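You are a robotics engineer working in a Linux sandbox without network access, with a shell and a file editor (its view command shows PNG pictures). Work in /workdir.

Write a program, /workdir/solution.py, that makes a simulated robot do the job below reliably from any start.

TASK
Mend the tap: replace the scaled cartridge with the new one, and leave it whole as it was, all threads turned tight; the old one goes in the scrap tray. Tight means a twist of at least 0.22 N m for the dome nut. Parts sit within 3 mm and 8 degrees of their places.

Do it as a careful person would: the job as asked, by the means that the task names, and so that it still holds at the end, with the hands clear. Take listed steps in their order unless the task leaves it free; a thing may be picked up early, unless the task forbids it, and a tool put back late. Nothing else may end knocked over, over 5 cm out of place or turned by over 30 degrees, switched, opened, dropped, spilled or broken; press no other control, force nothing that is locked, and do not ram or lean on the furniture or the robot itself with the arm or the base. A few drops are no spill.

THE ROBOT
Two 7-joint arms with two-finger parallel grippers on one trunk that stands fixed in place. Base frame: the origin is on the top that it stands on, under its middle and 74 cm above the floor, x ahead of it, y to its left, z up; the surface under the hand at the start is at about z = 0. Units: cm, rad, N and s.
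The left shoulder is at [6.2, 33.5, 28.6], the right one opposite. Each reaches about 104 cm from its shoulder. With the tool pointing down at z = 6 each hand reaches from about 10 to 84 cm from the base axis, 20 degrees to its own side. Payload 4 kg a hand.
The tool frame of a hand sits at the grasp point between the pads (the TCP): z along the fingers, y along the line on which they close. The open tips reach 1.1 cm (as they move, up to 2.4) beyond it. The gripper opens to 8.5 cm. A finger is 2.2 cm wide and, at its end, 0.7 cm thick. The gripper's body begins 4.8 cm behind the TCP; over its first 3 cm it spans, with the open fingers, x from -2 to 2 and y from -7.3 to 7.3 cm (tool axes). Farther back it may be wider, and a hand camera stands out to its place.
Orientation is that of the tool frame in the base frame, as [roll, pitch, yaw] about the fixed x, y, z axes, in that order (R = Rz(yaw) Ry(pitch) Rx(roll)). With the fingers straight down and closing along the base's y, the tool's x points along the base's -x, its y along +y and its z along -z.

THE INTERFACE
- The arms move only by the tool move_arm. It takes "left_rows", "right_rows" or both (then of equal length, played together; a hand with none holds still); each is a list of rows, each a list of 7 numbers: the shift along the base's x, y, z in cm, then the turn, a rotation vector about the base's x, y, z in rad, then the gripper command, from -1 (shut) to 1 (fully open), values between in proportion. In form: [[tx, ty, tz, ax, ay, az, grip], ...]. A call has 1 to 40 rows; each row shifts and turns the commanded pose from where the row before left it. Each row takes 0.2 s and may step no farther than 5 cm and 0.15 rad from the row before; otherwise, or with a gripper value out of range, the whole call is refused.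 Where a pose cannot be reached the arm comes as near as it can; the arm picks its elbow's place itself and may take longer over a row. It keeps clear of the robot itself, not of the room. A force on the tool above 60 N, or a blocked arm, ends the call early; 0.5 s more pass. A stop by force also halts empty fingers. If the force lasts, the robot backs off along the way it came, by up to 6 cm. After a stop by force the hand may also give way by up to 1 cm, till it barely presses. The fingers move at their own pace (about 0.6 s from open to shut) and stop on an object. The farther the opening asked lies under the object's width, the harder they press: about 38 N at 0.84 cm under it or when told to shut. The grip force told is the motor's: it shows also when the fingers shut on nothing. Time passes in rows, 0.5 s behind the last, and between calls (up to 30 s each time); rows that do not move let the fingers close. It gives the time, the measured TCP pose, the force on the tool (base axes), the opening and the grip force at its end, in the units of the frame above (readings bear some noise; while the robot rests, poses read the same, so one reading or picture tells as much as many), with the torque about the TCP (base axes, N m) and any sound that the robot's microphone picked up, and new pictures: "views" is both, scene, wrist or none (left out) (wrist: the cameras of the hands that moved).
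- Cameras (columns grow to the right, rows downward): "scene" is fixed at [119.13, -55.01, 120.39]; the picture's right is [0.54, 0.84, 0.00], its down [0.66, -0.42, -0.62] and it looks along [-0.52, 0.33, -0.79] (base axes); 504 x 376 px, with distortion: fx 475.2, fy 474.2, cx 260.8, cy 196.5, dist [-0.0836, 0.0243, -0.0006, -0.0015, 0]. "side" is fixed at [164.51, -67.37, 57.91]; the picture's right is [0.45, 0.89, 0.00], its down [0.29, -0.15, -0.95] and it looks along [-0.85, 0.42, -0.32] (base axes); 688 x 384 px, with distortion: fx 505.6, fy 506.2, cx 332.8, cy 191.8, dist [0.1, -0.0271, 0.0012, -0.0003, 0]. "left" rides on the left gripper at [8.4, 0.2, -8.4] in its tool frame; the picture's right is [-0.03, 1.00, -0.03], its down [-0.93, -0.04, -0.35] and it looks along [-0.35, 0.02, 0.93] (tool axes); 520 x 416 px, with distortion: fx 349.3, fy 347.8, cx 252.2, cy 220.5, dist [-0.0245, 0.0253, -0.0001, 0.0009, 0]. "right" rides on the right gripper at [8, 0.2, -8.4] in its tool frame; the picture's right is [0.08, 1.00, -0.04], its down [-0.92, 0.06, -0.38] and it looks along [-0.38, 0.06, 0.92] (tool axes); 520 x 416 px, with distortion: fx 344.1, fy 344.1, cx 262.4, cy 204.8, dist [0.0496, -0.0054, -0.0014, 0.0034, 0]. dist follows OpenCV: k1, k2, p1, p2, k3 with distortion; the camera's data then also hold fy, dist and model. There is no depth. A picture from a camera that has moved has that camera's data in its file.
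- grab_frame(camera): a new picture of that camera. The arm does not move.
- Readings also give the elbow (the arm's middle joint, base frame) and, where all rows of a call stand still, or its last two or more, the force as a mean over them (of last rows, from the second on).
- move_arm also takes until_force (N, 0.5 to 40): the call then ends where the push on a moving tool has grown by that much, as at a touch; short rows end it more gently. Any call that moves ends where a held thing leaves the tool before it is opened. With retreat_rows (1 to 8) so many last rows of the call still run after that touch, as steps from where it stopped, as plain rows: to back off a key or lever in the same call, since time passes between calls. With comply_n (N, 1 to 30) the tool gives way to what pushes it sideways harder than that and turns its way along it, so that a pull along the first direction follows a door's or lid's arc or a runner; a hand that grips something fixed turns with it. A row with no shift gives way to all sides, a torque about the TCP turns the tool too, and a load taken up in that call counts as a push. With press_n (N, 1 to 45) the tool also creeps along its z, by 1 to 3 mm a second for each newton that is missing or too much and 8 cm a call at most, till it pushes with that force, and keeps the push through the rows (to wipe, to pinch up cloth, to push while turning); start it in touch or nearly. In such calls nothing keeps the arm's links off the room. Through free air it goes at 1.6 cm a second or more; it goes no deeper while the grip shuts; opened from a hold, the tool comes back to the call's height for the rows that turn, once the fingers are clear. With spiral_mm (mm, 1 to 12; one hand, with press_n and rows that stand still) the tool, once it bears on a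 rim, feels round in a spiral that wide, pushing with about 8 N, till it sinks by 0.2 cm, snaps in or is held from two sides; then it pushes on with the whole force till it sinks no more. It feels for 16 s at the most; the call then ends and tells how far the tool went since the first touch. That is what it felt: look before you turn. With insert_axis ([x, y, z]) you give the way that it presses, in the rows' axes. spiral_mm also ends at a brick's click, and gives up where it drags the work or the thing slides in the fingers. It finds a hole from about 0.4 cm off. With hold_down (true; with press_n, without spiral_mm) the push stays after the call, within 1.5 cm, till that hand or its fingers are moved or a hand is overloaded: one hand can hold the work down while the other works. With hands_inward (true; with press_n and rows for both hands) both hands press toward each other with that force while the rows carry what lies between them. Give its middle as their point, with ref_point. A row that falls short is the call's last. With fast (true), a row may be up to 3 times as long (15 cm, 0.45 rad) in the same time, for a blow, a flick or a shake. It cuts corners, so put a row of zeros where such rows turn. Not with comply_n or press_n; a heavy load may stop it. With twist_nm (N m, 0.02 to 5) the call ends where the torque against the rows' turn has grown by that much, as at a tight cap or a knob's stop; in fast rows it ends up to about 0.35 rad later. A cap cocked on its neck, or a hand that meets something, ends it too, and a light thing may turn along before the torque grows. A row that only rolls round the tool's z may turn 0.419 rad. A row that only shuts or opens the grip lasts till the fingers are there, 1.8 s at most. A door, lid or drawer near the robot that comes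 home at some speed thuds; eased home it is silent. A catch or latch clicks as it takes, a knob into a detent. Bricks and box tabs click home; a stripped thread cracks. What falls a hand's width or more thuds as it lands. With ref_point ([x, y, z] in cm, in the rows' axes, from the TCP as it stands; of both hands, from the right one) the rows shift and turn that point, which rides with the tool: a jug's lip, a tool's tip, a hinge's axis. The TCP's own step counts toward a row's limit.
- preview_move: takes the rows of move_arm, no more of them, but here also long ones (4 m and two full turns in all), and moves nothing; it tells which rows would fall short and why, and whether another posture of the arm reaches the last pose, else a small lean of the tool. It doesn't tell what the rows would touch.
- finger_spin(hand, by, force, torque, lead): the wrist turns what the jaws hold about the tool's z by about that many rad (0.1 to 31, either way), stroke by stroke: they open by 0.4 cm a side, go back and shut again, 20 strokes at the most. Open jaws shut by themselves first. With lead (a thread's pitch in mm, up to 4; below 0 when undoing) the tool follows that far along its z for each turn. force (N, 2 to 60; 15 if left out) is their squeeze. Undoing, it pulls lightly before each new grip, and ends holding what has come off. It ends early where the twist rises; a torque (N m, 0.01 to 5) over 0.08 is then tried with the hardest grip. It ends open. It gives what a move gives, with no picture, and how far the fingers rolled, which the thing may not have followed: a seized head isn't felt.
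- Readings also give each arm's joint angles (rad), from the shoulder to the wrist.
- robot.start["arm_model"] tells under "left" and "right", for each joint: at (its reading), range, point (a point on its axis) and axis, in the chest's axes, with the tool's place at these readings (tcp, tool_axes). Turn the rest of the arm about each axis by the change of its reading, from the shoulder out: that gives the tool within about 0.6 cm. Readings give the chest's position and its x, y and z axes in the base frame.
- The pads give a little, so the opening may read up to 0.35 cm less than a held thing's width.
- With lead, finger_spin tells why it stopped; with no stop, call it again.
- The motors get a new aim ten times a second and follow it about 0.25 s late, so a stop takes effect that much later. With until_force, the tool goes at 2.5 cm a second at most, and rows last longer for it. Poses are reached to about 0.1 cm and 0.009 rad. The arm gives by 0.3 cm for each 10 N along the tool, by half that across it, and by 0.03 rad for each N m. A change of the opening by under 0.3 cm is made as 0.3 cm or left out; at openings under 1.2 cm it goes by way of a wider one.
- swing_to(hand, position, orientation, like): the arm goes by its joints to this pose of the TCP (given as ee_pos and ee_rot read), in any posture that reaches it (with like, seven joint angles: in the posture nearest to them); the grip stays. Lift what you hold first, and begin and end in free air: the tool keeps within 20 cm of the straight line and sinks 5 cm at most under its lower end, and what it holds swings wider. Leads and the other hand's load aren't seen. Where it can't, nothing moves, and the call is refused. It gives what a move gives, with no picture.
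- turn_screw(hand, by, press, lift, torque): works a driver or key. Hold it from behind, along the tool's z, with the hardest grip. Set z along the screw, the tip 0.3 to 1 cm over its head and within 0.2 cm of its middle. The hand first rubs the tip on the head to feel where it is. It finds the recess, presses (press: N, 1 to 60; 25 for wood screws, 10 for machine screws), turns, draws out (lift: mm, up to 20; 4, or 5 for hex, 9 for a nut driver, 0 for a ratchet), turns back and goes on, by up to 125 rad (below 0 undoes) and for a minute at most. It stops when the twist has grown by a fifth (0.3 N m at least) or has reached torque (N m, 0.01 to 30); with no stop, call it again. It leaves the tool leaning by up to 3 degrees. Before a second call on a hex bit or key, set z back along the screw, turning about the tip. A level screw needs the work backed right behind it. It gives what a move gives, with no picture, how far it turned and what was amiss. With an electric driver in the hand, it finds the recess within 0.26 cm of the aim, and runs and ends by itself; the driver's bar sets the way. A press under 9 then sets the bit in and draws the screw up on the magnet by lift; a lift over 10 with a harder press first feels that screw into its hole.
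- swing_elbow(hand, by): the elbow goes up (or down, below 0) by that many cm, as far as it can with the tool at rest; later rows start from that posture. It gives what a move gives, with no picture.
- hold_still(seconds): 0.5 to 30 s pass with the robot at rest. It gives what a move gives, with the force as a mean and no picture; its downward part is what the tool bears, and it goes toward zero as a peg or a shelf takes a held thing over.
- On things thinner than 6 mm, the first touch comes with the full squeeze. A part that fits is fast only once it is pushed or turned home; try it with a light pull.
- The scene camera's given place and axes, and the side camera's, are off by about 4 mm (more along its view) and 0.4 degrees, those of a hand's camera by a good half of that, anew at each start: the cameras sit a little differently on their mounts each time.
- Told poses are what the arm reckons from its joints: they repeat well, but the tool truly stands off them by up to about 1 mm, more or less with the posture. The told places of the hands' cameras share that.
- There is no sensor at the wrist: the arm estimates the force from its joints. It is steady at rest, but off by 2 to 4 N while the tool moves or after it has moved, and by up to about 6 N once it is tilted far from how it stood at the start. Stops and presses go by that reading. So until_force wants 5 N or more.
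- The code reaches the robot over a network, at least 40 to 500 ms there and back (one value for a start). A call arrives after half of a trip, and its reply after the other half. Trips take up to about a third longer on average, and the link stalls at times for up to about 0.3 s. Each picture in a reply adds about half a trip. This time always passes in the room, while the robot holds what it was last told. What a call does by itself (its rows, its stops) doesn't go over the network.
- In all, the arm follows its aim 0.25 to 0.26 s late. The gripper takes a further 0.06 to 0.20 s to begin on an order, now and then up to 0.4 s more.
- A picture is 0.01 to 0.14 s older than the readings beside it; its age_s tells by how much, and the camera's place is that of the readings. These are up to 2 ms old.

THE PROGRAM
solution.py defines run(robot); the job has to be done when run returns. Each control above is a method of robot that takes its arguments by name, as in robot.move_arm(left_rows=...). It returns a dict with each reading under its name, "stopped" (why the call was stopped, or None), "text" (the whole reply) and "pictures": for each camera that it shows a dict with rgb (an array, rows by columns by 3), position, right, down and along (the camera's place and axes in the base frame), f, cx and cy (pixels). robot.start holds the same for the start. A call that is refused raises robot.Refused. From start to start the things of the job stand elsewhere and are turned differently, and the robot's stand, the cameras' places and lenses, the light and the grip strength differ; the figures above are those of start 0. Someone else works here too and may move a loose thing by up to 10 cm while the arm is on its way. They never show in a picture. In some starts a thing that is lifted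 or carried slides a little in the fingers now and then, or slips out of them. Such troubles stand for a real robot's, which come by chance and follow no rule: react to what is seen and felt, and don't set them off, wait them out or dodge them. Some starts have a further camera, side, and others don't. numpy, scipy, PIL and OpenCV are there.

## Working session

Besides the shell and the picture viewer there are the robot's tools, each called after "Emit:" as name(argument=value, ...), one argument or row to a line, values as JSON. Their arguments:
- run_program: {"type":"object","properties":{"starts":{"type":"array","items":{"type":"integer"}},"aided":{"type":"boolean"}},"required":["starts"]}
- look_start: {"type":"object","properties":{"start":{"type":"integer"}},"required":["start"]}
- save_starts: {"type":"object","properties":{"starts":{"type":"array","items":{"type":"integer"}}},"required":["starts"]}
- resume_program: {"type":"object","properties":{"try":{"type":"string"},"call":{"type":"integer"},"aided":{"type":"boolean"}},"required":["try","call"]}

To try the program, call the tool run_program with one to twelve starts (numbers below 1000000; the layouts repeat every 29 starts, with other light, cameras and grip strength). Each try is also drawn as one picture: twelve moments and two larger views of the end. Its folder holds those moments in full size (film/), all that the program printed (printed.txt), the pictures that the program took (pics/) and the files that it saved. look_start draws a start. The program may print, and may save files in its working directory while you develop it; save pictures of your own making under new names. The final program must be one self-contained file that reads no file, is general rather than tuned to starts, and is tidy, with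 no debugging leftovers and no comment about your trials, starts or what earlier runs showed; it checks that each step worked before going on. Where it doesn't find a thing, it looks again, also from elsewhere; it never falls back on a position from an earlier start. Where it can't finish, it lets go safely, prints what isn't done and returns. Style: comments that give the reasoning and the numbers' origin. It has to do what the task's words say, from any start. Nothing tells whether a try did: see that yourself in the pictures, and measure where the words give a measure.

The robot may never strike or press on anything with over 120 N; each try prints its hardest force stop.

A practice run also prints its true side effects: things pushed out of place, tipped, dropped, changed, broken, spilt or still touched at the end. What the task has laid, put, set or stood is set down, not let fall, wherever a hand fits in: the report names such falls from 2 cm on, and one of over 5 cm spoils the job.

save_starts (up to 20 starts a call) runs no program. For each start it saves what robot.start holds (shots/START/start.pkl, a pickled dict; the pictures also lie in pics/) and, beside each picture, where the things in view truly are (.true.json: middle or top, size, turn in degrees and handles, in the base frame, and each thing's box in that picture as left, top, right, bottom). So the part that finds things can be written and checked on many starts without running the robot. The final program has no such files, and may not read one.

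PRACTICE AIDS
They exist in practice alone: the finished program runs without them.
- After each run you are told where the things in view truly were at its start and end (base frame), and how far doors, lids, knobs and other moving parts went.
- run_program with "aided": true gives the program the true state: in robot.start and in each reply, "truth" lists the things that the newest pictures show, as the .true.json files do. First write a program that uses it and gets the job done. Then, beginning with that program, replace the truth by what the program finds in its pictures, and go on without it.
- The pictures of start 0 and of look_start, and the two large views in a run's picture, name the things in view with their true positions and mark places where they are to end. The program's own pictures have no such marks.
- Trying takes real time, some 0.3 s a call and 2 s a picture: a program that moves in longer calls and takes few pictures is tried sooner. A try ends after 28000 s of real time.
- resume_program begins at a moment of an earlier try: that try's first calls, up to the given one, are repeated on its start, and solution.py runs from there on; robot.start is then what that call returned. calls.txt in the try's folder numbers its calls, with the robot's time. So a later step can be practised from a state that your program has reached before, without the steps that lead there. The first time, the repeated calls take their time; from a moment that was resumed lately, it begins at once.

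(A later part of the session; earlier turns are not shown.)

```bash
cd /workdir && ls && wc -l src/*.py && cat mk.sh && cat src/a_head.py src/s_shape.py src/b_view.py
```

```text
base2.py
base3.py
base_explore.py
calib.py
ds.py
ed.py
kin.py
last.sh
lg.sh
mk.sh
mkx.py
mock.py
off.py
pics
runs
shots
solution.py
src
start0
t1.py
t2.py
t3.py
t4.py
t5.py
t6.py
t7.py
tools.py
v
x1.py
   89 src/a_head.py
   58 src/b_view.py
  177 src/c_arm.py
  134 src/d_find.py
   53 src/dev.py
  116 src/e_fit.py
  563 src/f_job.py
   43 src/s_shape.py
   25 src/x_survey.py
 1258 total
cd /workdir; cat src/a_head.py src/s_shape.py src/b_view.py src/d_find.py src/e_fit.py src/c_arm.py src/f_job.py src/dev.py > solution.py; python -m pyflakes solution.py 2>/dev/null; python -c "import solution"
"""Mend the mixer tap: change its scaled cartridge for the new one."""
import functools
import itertools

import cv2
import numpy as np
from scipy.spatial.distance import cdist
from scipy.spatial.transform import Rotation

UP = np.array([0.0, 0.0, 1.0])
DEG = np.pi / 180


class Failed(Exception):
    """A step did not work; the message says what was seen or felt."""


# ---------------------------------------------------------------- geometry

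def turn(vector):
    return Rotation.from_rotvec(vector).as_matrix()


def turn_z(angle):
    return turn(angle * UP)


def heading(angle):
    return np.stack([np.cos(angle), np.sin(angle), np.zeros_like(angle)], axis=-1)


def bearing(vector):
    return np.arctan2(vector[1], vector[0])


def wrap(angle):
    return (angle + np.pi) % (2 * np.pi) - np.pi


def flat_distance(a, b):
    return np.linalg.norm((np.asarray(a) - b)[..., :2], axis=-1)


def at_height(point, z):
    return np.array([point[0], point[1], z])


class Pose:
    """A place with its axes as columns. Called with its own points, it gives base-frame ones."""

    def __init__(self, origin, axes):
        self.origin, self.axes = np.array(origin, float), axes

    def __call__(self, points):
        return self.origin + np.asarray(points) @ self.axes.T

    def __mul__(self, other):
        return Pose(self(other.origin), self.axes @ other.axes)

    def inverse(self):
        return Pose(-self.origin @ self.axes, self.axes.T)

    def moved(self, shift, spin=(0, 0, 0)):
        return Pose(self.origin + shift, turn(spin) @ self.axes)

    @property
    def yaw(self):
        return bearing(self.axes[:, 0])

    @property
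    def tilt(self):
        return np.arccos(np.clip(self.axes[2, 2], -1, 1))


def tool_axes(roll, lean=0.0, lean_to=0.0):
    """Fingers down and the camera toward `roll`; then the wrist leans toward `lean_to`."""
    return turn(lean * heading(lean_to + np.pi / 2)) @ turn_z(roll) @ np.diag([1.0, -1.0, -1.0])


def balls(start, end, radius):
    """A rod as rows of (x, y, z, radius)."""
    count = int(np.linalg.norm(np.subtract(end, start)) / radius) + 2
    return np.c_[np.linspace(start, end, count), np.full(count, radius)]


def gap(first, second):
    """The least distance between two sets of balls."""
    return (cdist(first[:, :3], second[:, :3]) - first[:, 3:] - second[:, 3]).min()


# ---------------------------------------------------------------- the parts

def box(x0, x1, half_width, z0, z1):
    return np.array(list(itertools.product((x0, x1), (-half_width, half_width), (z0, z1))), float)


def lathe(*rings):
    """A round solid from its (radius, height) pairs."""
    return np.vstack([radius * heading(np.arange(0, 360, 9) * DEG) + z * UP for radius, z in rings])


def raised(shape, z):
    return [(piece + z * UP, crisp) for piece, crisp in shape]


LEVER_FOOT, NUT_FOOT, CARTRIDGE_FOOT = 12.8, 9.45, 7.87
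SLAB = [(box(-7.0, 10.7, 5.6, 0, 2.8), True), (box(-7.0, 10.7, 5.6, 2.8, 2.8), True),
        (lathe((3.1, 3), (3.1, 3.5)), False),
        (box(0, 10.7, 1.3, 5, 8.5), False), (lathe((2.6, 3), (2.6, 11)), False)]
NECK = [(lathe((2.08, 10.7)), True), (lathe((1.76, 10.7)), True)]
LEVER = [(box(0, 7.5, 0.78, 2.28, 2.28), True), (lathe((1.82, 0), (1.82, 2.2)), True),
         (lathe((1.74, 2.3)), True)]
NUT = [(lathe((2.42, 0), (2.42, 1.47), (2.36, 1.9), (1.95, 2.4), (1.52, 2.8)), True),
       (lathe((1.2, 2.8)), True)]
CARTRIDGE = [(lathe((1.64, 0.1), (1.64, 3.2)), True), (lathe((1.64, 3.2)), True),
             (box(1.64, 1.9, 0.27, 2.4, 3.2), True), (box(1.1, 1.9, 0.27, 3.2, 3.2), True),
             (lathe((1.1, 3.2), (1.1, 4.68)), True), (lathe((1.07, 4.7)), True),
             (box(-0.41, 0.41, 0.41, 4.7, 6.32), True), (box(-0.4, 0.4, 0.4, 6.32, 6.32), True)]
WHOLE_TAP = SLAB + [(lathe((2.6, 11), (1.8, 15)), False)] + raised(LEVER, LEVER_FOOT)


def finger_tips(width):
    """How far the tips stand beyond the TCP; they swing back as the jaws open."""
    return np.interp(width, [0, 4.9, 7, 8.5], [2.4, 2.2, 1.75, 1.1])


def fingers(width):
    """The two fingers with their links, in the tool's frame."""
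    tips = finger_tips(width)
    return [piece + [0, side * (width / 2 + piece[:, 1].max()), tips] for side in (-1, 1)
            for piece in (box(-1.15, 1.15, 0.45, -3.9, 0), box(-1.5, 1.5, 1.6, -6, -3.2))]


# ---------------------------------------------------------------- pictures

class View:
    """A picture with its camera: `axes` holds right, down and along as columns."""

    def __init__(self, picture):
        self.rgb = cv2.GaussianBlur(np.asarray(picture["rgb"], np.float32), (0, 0), 0.6)
        self.position = np.array(picture["position"], float)
        self.axes = np.array([picture["right"], picture["down"], picture["along"]], float).T
        self.focal = np.array([picture["f"], picture.get("fy", picture["f"])], float)
        self.centre = np.array([picture["cx"], picture["cy"]], float)
        self.dist = np.array(picture.get("dist", np.zeros(5)), float)
        self.clear = np.ones(self.rgb.shape[:2], np.float32)  # 0 where the fingers are in the way
        # Colours are judged by ratios, which shadows and exposure leave alone.
        red, green, blue = np.moveaxis(np.log(self.rgb + 12), 2, 0)
        self.redness, self.blueness = red - green, blue - red
        # For edges, shade counts as much as light, and hue more than brightness.
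        tones = 170 * np.log(self.rgb + 40)
        self.tones = 2.5 * tones - 1.5 * tones.mean(axis=2, keepdims=True)

    def slopes(self):
        """How the tones change along the rows and down the columns."""
        smooth = cv2.GaussianBlur(self.tones, (0, 0), 1.0)
        return [cv2.Sobel(smooth, -1, *order) / 4 for order in ((1, 0), (0, 1))]

    def project(self, points, mount=None):
        """Pixels of points. `mount` shifts and turns the camera, in its own axes."""
        local = (points - self.position) @ self.axes
        if mount is not None:
            local = (local - mount[:3]) @ turn(mount[3:])
        depth = np.maximum(local[..., 2], 1e-3)
        x, y = local[..., 0] / depth, local[..., 1] / depth
        k1, k2, p1, p2, k3 = self.dist
        r2 = np.minimum(x * x + y * y, 2.0)  # the lens model folds back far outside the picture
        gain = 1 + r2 * (k1 + r2 * (k2 + r2 * k3)) + 2 * np.clip(p1 * y + p2 * x, -0.1, 0.1)
        return np.stack([x * gain + p2 * r2, y * gain + p1 * r2], axis=-1) * self.focal + self.centre

    def unproject(self, pixels, z):
        """Where the rays through pixels meet the level z."""
        flat = (np.reshape(pixels, (-1, 1, 2)) - self.centre) / self.focal
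        flat = cv2.undistortPoints(flat, np.eye(3), self.dist)[:, 0]
        rays = np.c_[flat, np.ones(len(flat))] @ self.axes.T
        return self.position + rays * ((z - self.position[2]) / np.minimum(rays[:, 2:], -1e-3))

    def remount(self, mount):
        self.position, self.axes = self.position + self.axes @ mount[:3], self.axes @ turn(mount[3:])

    def hide(self, points):
        pixels = np.clip(self.project(points), -5000, 5000).astype(np.int32)
        cv2.fillConvexPoly(self.clear, cv2.convexHull(pixels), 0)


def sample(image, pixels):
    """Values of an image at a 2-d array of pixels; 0 outside."""
    return cv2.remap(image.astype(np.float32), pixels.astype(np.float32), None, cv2.INTER_LINEAR)
```

```bash
cd /workdir && cat src/d_find.py src/e_fit.py
```

```text
# ---------------------------------------------------------------- finding things roughly

CELL = 0.5


def table_grid(z):
    """Points over all that the arms reach."""
    x, y = np.meshgrid(np.arange(-10, 105, CELL), np.arange(-75, 75, CELL))
    return np.dstack([x, y, np.full_like(x, z)])


def blobs(view, mask, z):
    """For each patch of a mask, as if it lay at the level z: middle, sides, and if it is cut off."""
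    mask = (mask & (view.clear > 0)).astype(np.uint8)
    rim = cv2.erode(view.clear, np.ones((5, 5)), borderValue=0) == 0
    for contour in cv2.findContours(mask, cv2.RETR_EXTERNAL, cv2.CHAIN_APPROX_NONE)[0]:
        if len(contour) >= 12:
            outline = view.unproject(contour, z)[:, :2].astype(np.float32)
            middle, sides, _ = cv2.minAreaRect(outline)
            yield at_height(middle, z), sorted(sides), rim[contour[:, 0, 1], contour[:, 0, 0]].any()


def see_cartridge(view, table, limits=(0.45, 0.3)):
    """Blue patches of the cartridge's size: its body is 3.3 wide and looks up to 9 long."""
    for limit in limits:
        found = [middle for middle, (narrow, wide), _ in blobs(view, view.blueness > limit, table + 2.3)
                 if 1.8 < narrow < 5.5 and 2.8 < wide < 11]
        if found:
            return found
    return []


def see_tray(view, table):
    """Whole red squares of the tray's size. The wood is reddish too, so several limits are tried."""
    for limit in (0.85, 0.7, 0.55, 0.4):
        found = [middle for middle, (narrow, wide), cut in blobs(view, view.redness > limit, table + 1.8)
                 if not cut and narrow > 10 and wide < 18]
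        if found:
            return found
    return []


def agreed(sightings):
    """Places in reach, those first that most views agree on. What is not on the table scatters."""
    left = np.array([point for point in sightings if np.linalg.norm(point) < 105]).reshape(-1, 3)
    places = []
    while len(left):
        near = cdist(left, left) < 2.5
        best = near[near.sum(axis=1).argmax()]
        places.append((left[best].mean(axis=0), best.sum()))
        left = left[~best]
    return places


def speckle(view):
    """1 where the picture is grey and grainy in every direction, as granite is and wood is not."""
    light = np.log(view.rgb.mean(axis=2) + 25)
    grain = np.sqrt(np.maximum(cv2.cornerMinEigenVal(light, 5), 0))
    return np.clip(cv2.medianBlur(grain, 5) / 0.02 - 0.6, 0, 1)


def find_slab(views):
    """The middle and the long direction of the granite slab, and how well it stands out."""
    grid = table_grid(3.0)
    total = count = 0
    for view in views:
        pixels = view.project(grid)
        # Glare says nothing either way.
        seen = view.clear * (cv2.blur(view.rgb.min(axis=2), (5, 5)) < 235)
        total, count = total + sample(speckle(view) * seen, pixels), count + sample(seen, pixels)
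    grainy = total / (count + 0.7)
    offsets = np.dstack(np.meshgrid(*[np.arange(-28, 29) * CELL] * 2))
    best = (-1.0, None, None)
    for yaw in np.arange(0, 180, 3) * DEG:
        beyond = (np.abs(offsets @ turn_z(yaw)[:2, :2]) - [9.4, 6.0]).max(axis=2)
        inside, border = (beyond < 0) & (beyond > -3), (beyond > 0) & (beyond < 2.5)
        match = cv2.filter2D(grainy, -1, inside / inside.sum() - border / border.sum())
        if match.max() > best[0]:
            best = (match.max(), grid.reshape(-1, 3)[match.argmax()], yaw)
    return best


def bare_wood(view, probes):
    """Where a view shows bare table. Its colour is learnt at probes, most of which lie on it."""
    tint = cv2.blur(np.dstack([view.redness, view.blueness]), (5, 5))
    pixels = view.project(probes)[None]
    tints = sample(tint, pixels)[sample(view.clear, pixels) > 0.99]
    # Wood is the warmer half of what is there, and clearly warmer than granite, paper or tiles.
    tints = tints[tints[:, 1] < min(-0.25, np.median(tints[:, 1]) + 0.05)] if len(tints) else tints
    if len(tints) < 0.1 * len(probes):
        return np.zeros_like(view.clear)
    wood = np.median(tints, axis=0)
    return view.clear * (np.linalg.norm(tint - wood, axis=2) < 0.3 * np.linalg.norm(wood))


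def depth(mask):
    """How far (cm) each cell of a map lies inside a mask."""
    return np.minimum(cv2.distanceTransform(mask, cv2.DIST_L2, 5), 1000) * CELL


class Table:
    """A map of the bare table, and of what else stands on it besides the job's own things."""

    def __init__(self, views, things):
        grid = table_grid(0.0)
        self.corner = grid[0, 0, :2]
        ring = heading(np.arange(0, 360, 10) * DEG)
        probes = np.vstack([middle + radius * ring for middle, _ in things for radius in (11, 14)])
        votes = sum(sample(bare_wood(view, probes), view.project(grid)) for view in views)
        bare = cv2.medianBlur((votes > 2.5).astype(np.uint8), 5)
        self.bare = depth(bare)
        # Holes in the table's outline may be tall, as the leaflet is; outside it is free air.
        holes = np.zeros_like(bare)
        contours = cv2.findContours(bare, cv2.RETR_EXTERNAL, cv2.CHAIN_APPROX_SIMPLE)[0]
        if contours:
            cv2.fillConvexPoly(holes, cv2.convexHull(max(contours, key=cv2.contourArea)), 1)
        holes[votes > 1.5] = 0
        for middle, radius in things:
            holes[flat_distance(grid, middle) < radius] = 0
        holes = cv2.morphologyEx(holes, cv2.MORPH_OPEN, np.ones((9, 9)))
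        self.open = depth(1 - holes) - depth(holes)

    def at(self, image, points):
        return sample(image, (np.reshape(points, (1, -1, 3))[..., :2] - self.corner) / CELL)[0]

    def bare_radius(self, points):
        return self.at(self.bare, points)

    def gap(self, body, slope=0.0):
        """How far the balls that hang under the leaflet's height (27 cm) are from tall things,
        whose faces are taken to lean away by `slope`."""
        gaps = self.at(self.open, body[:, :3]) + slope * body[:, 2] - body[:, 3]
        return gaps[body[:, 2] - body[:, 3] < 28].min(initial=np.inf)

# ---------------------------------------------------------------- fitting outlines

def outline(view, shape, pose, scale, masked=True):
    """Points on the visible edges of a shape, 2 px apart, with their normals in the picture."""
    points, normals = [np.zeros((0, 3))], [np.zeros((0, 2))]
    clear = cv2.erode(np.maximum(view.clear, not masked), np.ones((7, 7)), borderValue=0)
    for piece, crisp in reversed(shape):
        pixels = view.project(pose(piece * scale))
        ring = cv2.convexHull(pixels.astype(np.float32), returnPoints=False).ravel()
        ring = np.r_[ring, ring[0]]
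        sides = np.diff(pixels[ring], axis=0)
        lengths = np.linalg.norm(sides, axis=1) + 1e-9
        run = np.r_[0, np.cumsum(lengths)]
        marks = np.arange(1, min(run[-1], 4000), 2)
        if crisp and len(marks):
            side = np.searchsorted(run, marks) - 1
            edge = np.stack([np.interp(marks, run, column) for column in piece[ring].T], axis=1)
            seen = sample(clear, view.project(pose(edge * scale))[None])[0] > 0.99
            points.append(edge[seen])
            normals.append((sides / lengths[:, None])[side[seen], ::-1] * [1, -1])
        # A piece hides those before it in the list, but not an edge that it shares with them.
        cover = np.zeros_like(clear)
        cv2.fillConvexPoly(cover, np.clip(pixels[ring], -5000, 5000).round().astype(np.int32), 1)
        clear *= 1 - cv2.erode(cover, np.ones((3, 3)))
    return np.vstack(points), np.vstack(normals)


def edges_across(view, pixels, normals, span):
    """Offsets (px) and strengths (0 to 1) of the edges that lie along each normal."""
    steps = np.arange(-span - 2, span + 3)
    colours = sample(view.tones, pixels[:, None] + steps[:, None] * normals[:, None])
    # Averaging along the outline keeps a true edge and evens out the granite's grain.
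    colours = cv2.blur(colours, (1, 7))
    slope = np.linalg.norm(colours[:, 2:] - colours[:, :-2], axis=2)
    before, here, after = slope[:, :-2], slope[:, 1:-1], slope[:, 2:]
    peak = (here > before) & (here >= after)
    offsets = steps[2:-2] + peak * (after - before) / np.maximum(4 * here - 2 * (before + after), 1e-6)
    return offsets, peak * here ** 2 / (here ** 2 + 30.0 ** 2)


class Fit:
    """Lays a shape's outline on the edges in some views.

    `slack` tells how far each unknown may be off: shift (3, cm), turn (3, rad), scale, and the
    camera's shift and turn on its bracket (6). `search` is how far off (cm) an edge may lie.
    The score is the share of the outline that found an edge.
    """

    def __init__(self, views, shape, pose, scale, slack, search):
        self.views, self.shape, self.first, self.first_scale = views, shape, pose, scale
        self.slack = np.r_[slack, np.zeros(13 - len(slack))]
        self.unknowns, self.score = np.zeros(13), 0.0
        for distance in (search, search / 2, 0.1):
            self.refine(distance)
        self.pose, self.scale, self.mount = self.state(self.unknowns)

    def state(self, unknowns):
        change = unknowns * self.slack
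        return self.first.moved(change[:3], change[3:6]), self.first_scale + change[6], change[7:]

    def pixels(self, view, points, unknowns):
        pose, scale, mount = self.state(unknowns)
        return view.project(pose(points * scale), mount)

    def refine(self, distance):
        pose, scale, _ = self.state(self.unknowns)
        per_cm = np.mean([view.focal[0] / np.linalg.norm(pose.origin - view.position)
                          for view in self.views])
        span, rows = int(distance * per_cm) + 3, []
        for view in self.views:
            points, normals = outline(view, self.shape, pose, scale)
            if len(points) < 20:
                continue
            pixels = self.pixels(view, points, self.unknowns)
            slopes = [((self.pixels(view, points, self.unknowns + nudge) - pixels) * normals).sum(1) / 1e-3
                      for nudge in 1e-3 * np.eye(13)]
            rows.append((np.transpose(slopes), *edges_across(view, pixels, normals, span)))
        if not rows:
            self.score = 0.0
            return
        slopes, offsets, strengths = (np.vstack(part) for part in zip(*rows))
        step = np.zeros(13)
        # Each point is drawn to the edges near it; the nearness shrinks till the true one is left.
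        for blur in np.geomspace(span / 2, 0.7, 20):
            pulls = strengths * np.exp(-0.5 * ((offsets - (slopes @ step)[:, None]) / blur) ** 2)
            pull = pulls.sum(axis=1) + 1e-9
            # Neighbouring points share their errors, hence the small weight against the slack.
            weighted = slopes.T * (0.1 * pull / (pull + 0.3) / blur ** 2)
            step = np.linalg.solve(weighted @ slopes + np.eye(13),
                                   weighted @ ((pulls * offsets).sum(axis=1) / pull) - self.unknowns)
        self.unknowns, self.score = self.unknowns + step, pull.sum() / (len(pull) + 15)


def scan(view, shape, poses, scale, shifts):
    """Tries a shape at each pose and shift; gives the poses, those on the clearest edges first."""
    found = []
    for pose in poses:
        points, normals = (part[::2] for part in outline(view, shape, pose, scale, masked=False))
        if len(points) < 10:
            continue
        pixels = view.project(pose(points * scale) + shifts[:, None])
        across = sum(sample(slope, pixels) * part[:, None] for slope, part in zip(view.slopes, normals.T))
        strength = (cv2.blur(across, (4, 1)) ** 2).sum(axis=2)
        seen = sample(view.clear, pixels)
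        # A shape that is mostly hidden must not win on the little that shows.
        scores = (seen * strength / (strength + 20.0 ** 2)).sum(axis=1) / (seen.sum(axis=1) + 25)
        found.append((scores.max(), pose.moved(shifts[scores.argmax()])))
    return [pose for _, pose in sorted(found, key=lambda item: -item[0])]


def square(radius, pitch):
    """Level shifts on a grid."""
    ticks = np.arange(-radius, radius + pitch / 2, pitch)
    return np.array(list(itertools.product(ticks, ticks, [0.0])))
```

```bash
cd /workdir && cat src/c_arm.py src/dev.py
```

```text
# ---------------------------------------------------------------- the arms

OPEN = 8.5
TRUNK = balls([0, 0, 0], [-12, 0, 90], 5.0)


class Arm:
    """One arm. Rows go on from the commanded pose, not the measured one, so both are kept."""

    def __init__(self, robot, side):
        self.robot, self.side = robot, side
        model = robot.start["arm_model"][side]
        joints = np.array(model["point"]) + robot.start["chest position"]
        tcp = np.array(model["tcp"]) + robot.start["chest position"]
        self.shoulder = at_height(joints[0], joints[1][2])
        self.upper, self.fore, self.hand = np.linalg.norm(
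            np.diff([joints[1], joints[3], joints[5], tcp], axis=0), axis=1)
        mirror = np.sign(model["axis"][0][2])
        self.signs = np.array([mirror, 1, -mirror, 1, -mirror, 1, -mirror])
        self.limits = np.array(model["range"]).T
        self.mount = np.zeros(6)
        self.read(robot.start)
        self.aim = self.pose
        self.opening = min(self.width, OPEN)

    def read(self, reply):
        self.pose = Pose(reply[self.side + "_ee_pos"],
                         Rotation.from_euler("xyz", reply[self.side + "_ee_rot"]).as_matrix())
        self.force = np.array(reply[self.side + "_force"], float)
        self.width = reply[self.side + "_grip_width"]
        self.joints = np.array(reply[self.side + "_joint angles"], float)

    def picture(self):
        view = View(self.robot.grab_frame(camera=self.side)["pictures"][self.side])
        view.remount(self.mount)
        for piece in fingers(self.width):
            view.hide(self.pose(piece))
        return view

    # What the arm can reach

    def outward(self, point):
        return bearing(point - self.shoulder)

    def posture(self, pose):
        """Joint angles for a pose, with the elbow straight above the line from shoulder to wrist."""
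        span = pose([0, 0, -self.hand]) - self.shoulder
        length, azimuth = np.linalg.norm(span), bearing(span)
        cosine = (length ** 2 - self.upper ** 2 - self.fore ** 2) / (2 * self.upper * self.fore)
        bend = np.arccos(np.clip(cosine, -1, 1))
        pitch = np.arccos(span[2] / length) - np.arctan2(
            self.fore * np.sin(bend), self.upper + self.fore * np.cos(bend))
        wrist = (turn_z(azimuth) @ turn([0, pitch + bend, 0])).T @ pose.axes @ turn_z(np.pi)
        hand = np.array([bearing(wrist[:, 2]), np.arccos(np.clip(wrist[2, 2], -1, 1)),
                         bearing(wrist[2] * [-1, 1, 1])])
        if abs(hand[0]) > 2.0:  # the flipped wrist gives the same pose with less twist
            hand = hand * [1, -1, 1] + [np.pi, 0, np.pi]
        return self.signs * wrap(np.array([azimuth, pitch, 0, bend, *hand]))

    def forward(self, angles):
        """The elbow, the wrist and the tool's pose at some joint angles."""
        angles = self.signs * angles
        upper = Rotation.from_euler("ZYZ", angles[:3]).as_matrix()
        fore = upper @ turn([0, angles[3], 0])
        tool = fore @ Rotation.from_euler("ZYZ", angles[4:] + [0, 0, np.pi]).as_matrix()
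        elbow = self.shoulder + self.upper * upper[:, 2]
        wrist = elbow + self.fore * fore[:, 2]
        return elbow, wrist, Pose(wrist + self.hand * tool[:, 2], tool)

    def room(self, *poses):
        """The least room (rad) that the joints have in these poses; below 0 is out of reach.
        The wrist must not come near straight or flip from one pose to the next either."""
        angles = np.array([self.posture(pose) for pose in poses])
        return min((angles - self.limits[0] - JOINT_RESERVE[0]).min(),
                   (self.limits[1] - angles - JOINT_RESERVE[1]).min(),
                   np.abs(angles[:, 5]).min() - 0.3, 1.5 - np.ptp(angles[:, 4]))

    def pointing(self, point, back, top, roll=None, least_lean=0):
        """The most upright pose that points at `point` from `back` away and can withdraw to the
        height `top`. Leaning reaches what is too near or too far. None if nothing does."""
        out = self.outward(point)
        for lean in sorted(range(-45, 46, 3), key=abs):
            axes = tool_axes(out if roll is None else roll, lean * DEG, out)
            pose = Pose(point - back * axes[:, 2], axes)
            if abs(lean) >= least_lean and self.room(pose, withdrawn(pose, top)) > 0:
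                return pose
        return None

    def links(self, pose):
        """The arm down to the middle of the hand, as balls; its tubes are about 10 cm thick."""
        elbow, wrist, _ = self.forward(self.posture(pose))
        corners = [at_height(self.shoulder, 0), self.shoulder, elbow, wrist, pose([0, 0, -20])]
        return np.vstack([balls(a, b, 5.0) for a, b in zip(corners, corners[1:])])

    def body(self, pose):
        return np.vstack([self.links(pose), hand_balls(pose)])

    # Moves

    def step(self, shift=(0, 0, 0), spin=(0, 0, 0), stride=2.0, turn_stride=0.14, **options):
        """Shift and turn the tool evenly, by so much in a row at most; gives the reply."""
        count = max(np.linalg.norm(shift) / stride, np.linalg.norm(spin) / turn_stride)
        count = int(np.clip(np.ceil(count), 1, 40))
        # The robot drops steps under 0.1 mm, so the running sum is what gets rounded.
        parts = np.diff(np.round(np.linspace(0, shift, count + 1), 2), axis=0)
        grip = 2 * self.opening / OPEN - 1
        rows = [[float(value) for value in (*part, *np.divide(spin, count), grip)] for part in parts]
        reply = self.robot.move_arm(**{self.side + "_rows": rows}, **options)
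        self.read(reply)
        short = reply["stopped"] or ("out of reach" in reply["text"] and "out of reach")
        self.aim = self.pose if short or "press_n" in options else self.aim.moved(parts.sum(0), spin)
        if short and not options:
            raise Failed(f"the {self.side} arm fell short: {short}")
        return reply

    def move(self, pose, **options):
        spin = Rotation.from_matrix(pose.axes @ self.aim.axes.T).as_rotvec()
        return self.step(pose.origin - self.aim.origin, spin, **options)

    def feel(self, pose):
        """Creep to a pose; True if something was touched first. The force is off by up to 4 N."""
        return bool(self.move(pose, stride=0.25, until_force=7)["stopped"])

    def jaws(self, opening):
        self.opening = float(np.clip(opening, 0, OPEN))
        self.step()

    def swing(self, pose):
        """Go by the joints into the posture that the planning assumes."""
        reply = self.robot.swing_to(
            hand=self.side, position=pose.origin.tolist(), like=self.posture(pose).tolist(),
            orientation=Rotation.from_matrix(pose.axes).as_euler("xyz").tolist())
        self.read(reply)
        self.aim = self.pose if reply["stopped"] else pose
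        if reply["stopped"]:
            raise Failed(f"the {self.side} arm was stopped: {reply['stopped']}")

    def way(self, start, pose, hop):
        """Poses on the joints' way from some angles to a pose, at the height of its higher end."""
        goal, level = self.posture(pose), max(self.forward(start)[2].origin[2], pose.origin[2])
        hops = int(np.abs(goal - start)[:6].max() / hop) + 1
        poses = [self.forward(angles)[2] for angles in np.linspace(start, goal, hops + 1)[1:-1]]
        return [Pose(at_height(via.origin, level), via.axes) for via in poses]

    def travel(self, pose):
        """Swing to a pose in free air, in hops that are too short to sag."""
        roll = (self.posture(pose)[6] - self.joints[6]) * self.signs[6]
        if abs(roll) > 0.6 and self.aim.axes[2, 2] < -0.9:  # rows roll the hand sooner than a swing
            self.step(spin=roll * self.aim.axes[:, 2], turn_stride=0.25)
        for via in self.way(self.joints, pose, 0.7):
            if self.room(via) > -0.05:
                self.swing(via)
        self.swing(pose)

    @property
    def resting(self):
        """High over the table and folded to its own side, out of the other arm's way."""
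        azimuth = np.copysign(60 * DEG, self.shoulder[1])
        return Pose(at_height(self.shoulder + 32 * heading(azimuth), 40), tool_axes(azimuth))


# Kept from the lower and upper joint limits (rad); the elbow stays bent enough to be steered.
JOINT_RESERVE = np.array([[0.2, 0.1, 0, 0.45, 0.2, 0.1, 0.15], [0.2, 0.1, 0, 0.08, 0.2, 0.1, 0.15]])


def withdrawn(pose, z):
    """The pose moved back along the fingers to the height z."""
    return Pose(pose([0, 0, (z - pose.origin[2]) / pose.axes[2, 2]]), pose.axes)


def hand_balls(pose):
    """Fingers, knuckles, palm and camera, from the gripper's given sizes."""
    rods = [([0, -2.5, 0], [0, 2.5, 0], 2.0), ([0, -5, -6], [0, 5, -6], 2.3),
            ([-1, 0, -11], [0, 0, -20], 5.0), ([8, 0, -10], [6, 0, -14], 3.3)]
    return np.vstack([balls(pose(a), pose(b), radius) for a, b, radius in rods])


# ======================================================= DEV WRAPPER
import pickle, sys, time as _time, traceback
class Proxy:
    def __init__(s,r):
        s.r=r; s.start=dict(r.start); s.Refused=r.Refused; s.n=0; s.last=dict(r.start); s.T={}; s.calls=0; s.upd(r.start); s.log=open('log.txt','w')
        pickle.dump(dict(r.start),open('start.pkl','wb'))
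    def upd(s,rep):
        for t in rep.get('truth') or []: s.T[t['name']]=t
    def tr(s,rep):
        o=[]
        for t in rep.get('truth') or []:
            if not any(w in t['name'] for w in('tap body','lever','nut','cartr','tray')): continue
            v=(t.get('centre') or t.get('top'),t.get('yaw'),t.get('tilt')); n=t['name']+str('top' in t)
            if s.__dict__.setdefault('seen',{}).get(n)!=v: o.append('%s %s y%s t%s'%(t['name'].replace('mixer tap ',''),*v))
            s.seen[n]=v
        return ' | '.join(o)
    def __getattr__(s,name):
        f=getattr(s.r,name)
        def g(**k):
            fr=sys._getframe(1); st=[]
            while fr and fr.f_code.co_name not in('run','_run0'):
                if not fr.f_code.co_name.startswith('<'): st.append(fr.f_code.co_name)
                fr=fr.f_back
            st=st[::-1]; s.calls+=1
            try: rep=f(**k)
            except s.Refused as e:
                print(s.calls,'REFUSED',name,'/'.join(st),str(e)[:300],{a:np.round(b,2).tolist() for a,b in k.items() if a in('position','like')},file=s.log,flush=True); raise
            s.upd(rep); s.last.update(rep)
            h=k.get('hand') or k.get('camera') or ('left' if 'left_rows' in k else 'right')
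            tag=''
            if name=='grab_frame':
                tag='%03d_%s'%(s.n,'-'.join(x for x in st if x!='picture')); s.n+=1
                P=dict(rep['pictures'][h]); P['rgb']=cv2.imencode('.png',np.asarray(P['rgb']))[1]
                pickle.dump(dict(P=P,cam=h,truth=rep.get('truth'),pos=s.last.get(h+'_ee_pos'),rot=s.last.get(h+'_ee_rot'),width=s.last.get(h+'_grip_width')),open(tag+'.pkl','wb'))
                print(s.calls,'PIC',tag,s.tr(rep),file=s.log,flush=True)
            elif h+'_ee_pos' in rep:
                ex=[l[:230] for l in rep['text'].split('\n') if l and not l.startswith(('left_','right_','chest','time_s')) and 'joints allow' not in l and 'as much as was asked; the' not in l and name!='grab_frame']
                R=Rotation.from_euler('xyz',rep[h+'_ee_rot']).as_matrix()
                print(s.calls,rep['time_s'],'/'.join(st[-3:]),h[0],rep[h+'_ee_pos'],'roll',round(bearing(R[:,0])/DEG,1),'F',rep[h+'_force'],'T',rep[h+'_wrist_torque'][2],'w',rep[h+'_grip_width'],'g',round(rep[h+'_grasp_force']),
                      np.round(rep[h+'_joint angles'],1).tolist() if name!='move_arm' or 'turn_stride' in k or abs(np.sum(k[h+'_rows'],axis=0)[5])>1 else '',{a:b for a,b in k.items() if a in('until_force','press_n','twist_nm','spiral_mm')} or '',tag[:3],ex or '',file=s.log,flush=True)
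            return rep
        return g
_run0=run
def run(robot):
    global PX,print
    PX=Proxy(robot); t=_time.process_time()
    try: _run0(PX)
    except Exception: print(traceback.format_exc(),file=PX.log,flush=True); print('CRASH',traceback.format_exc()[-200:])
    print('calls',PX.calls,'pics',PX.n,'cpu',round(_time.process_time()-t))
def note(*a):
    a=[np.round(x,2).tolist() if isinstance(x,(np.ndarray,float,np.floating)) else x for x in a]
    print('##',*a,file=PX.log,flush=True)
```

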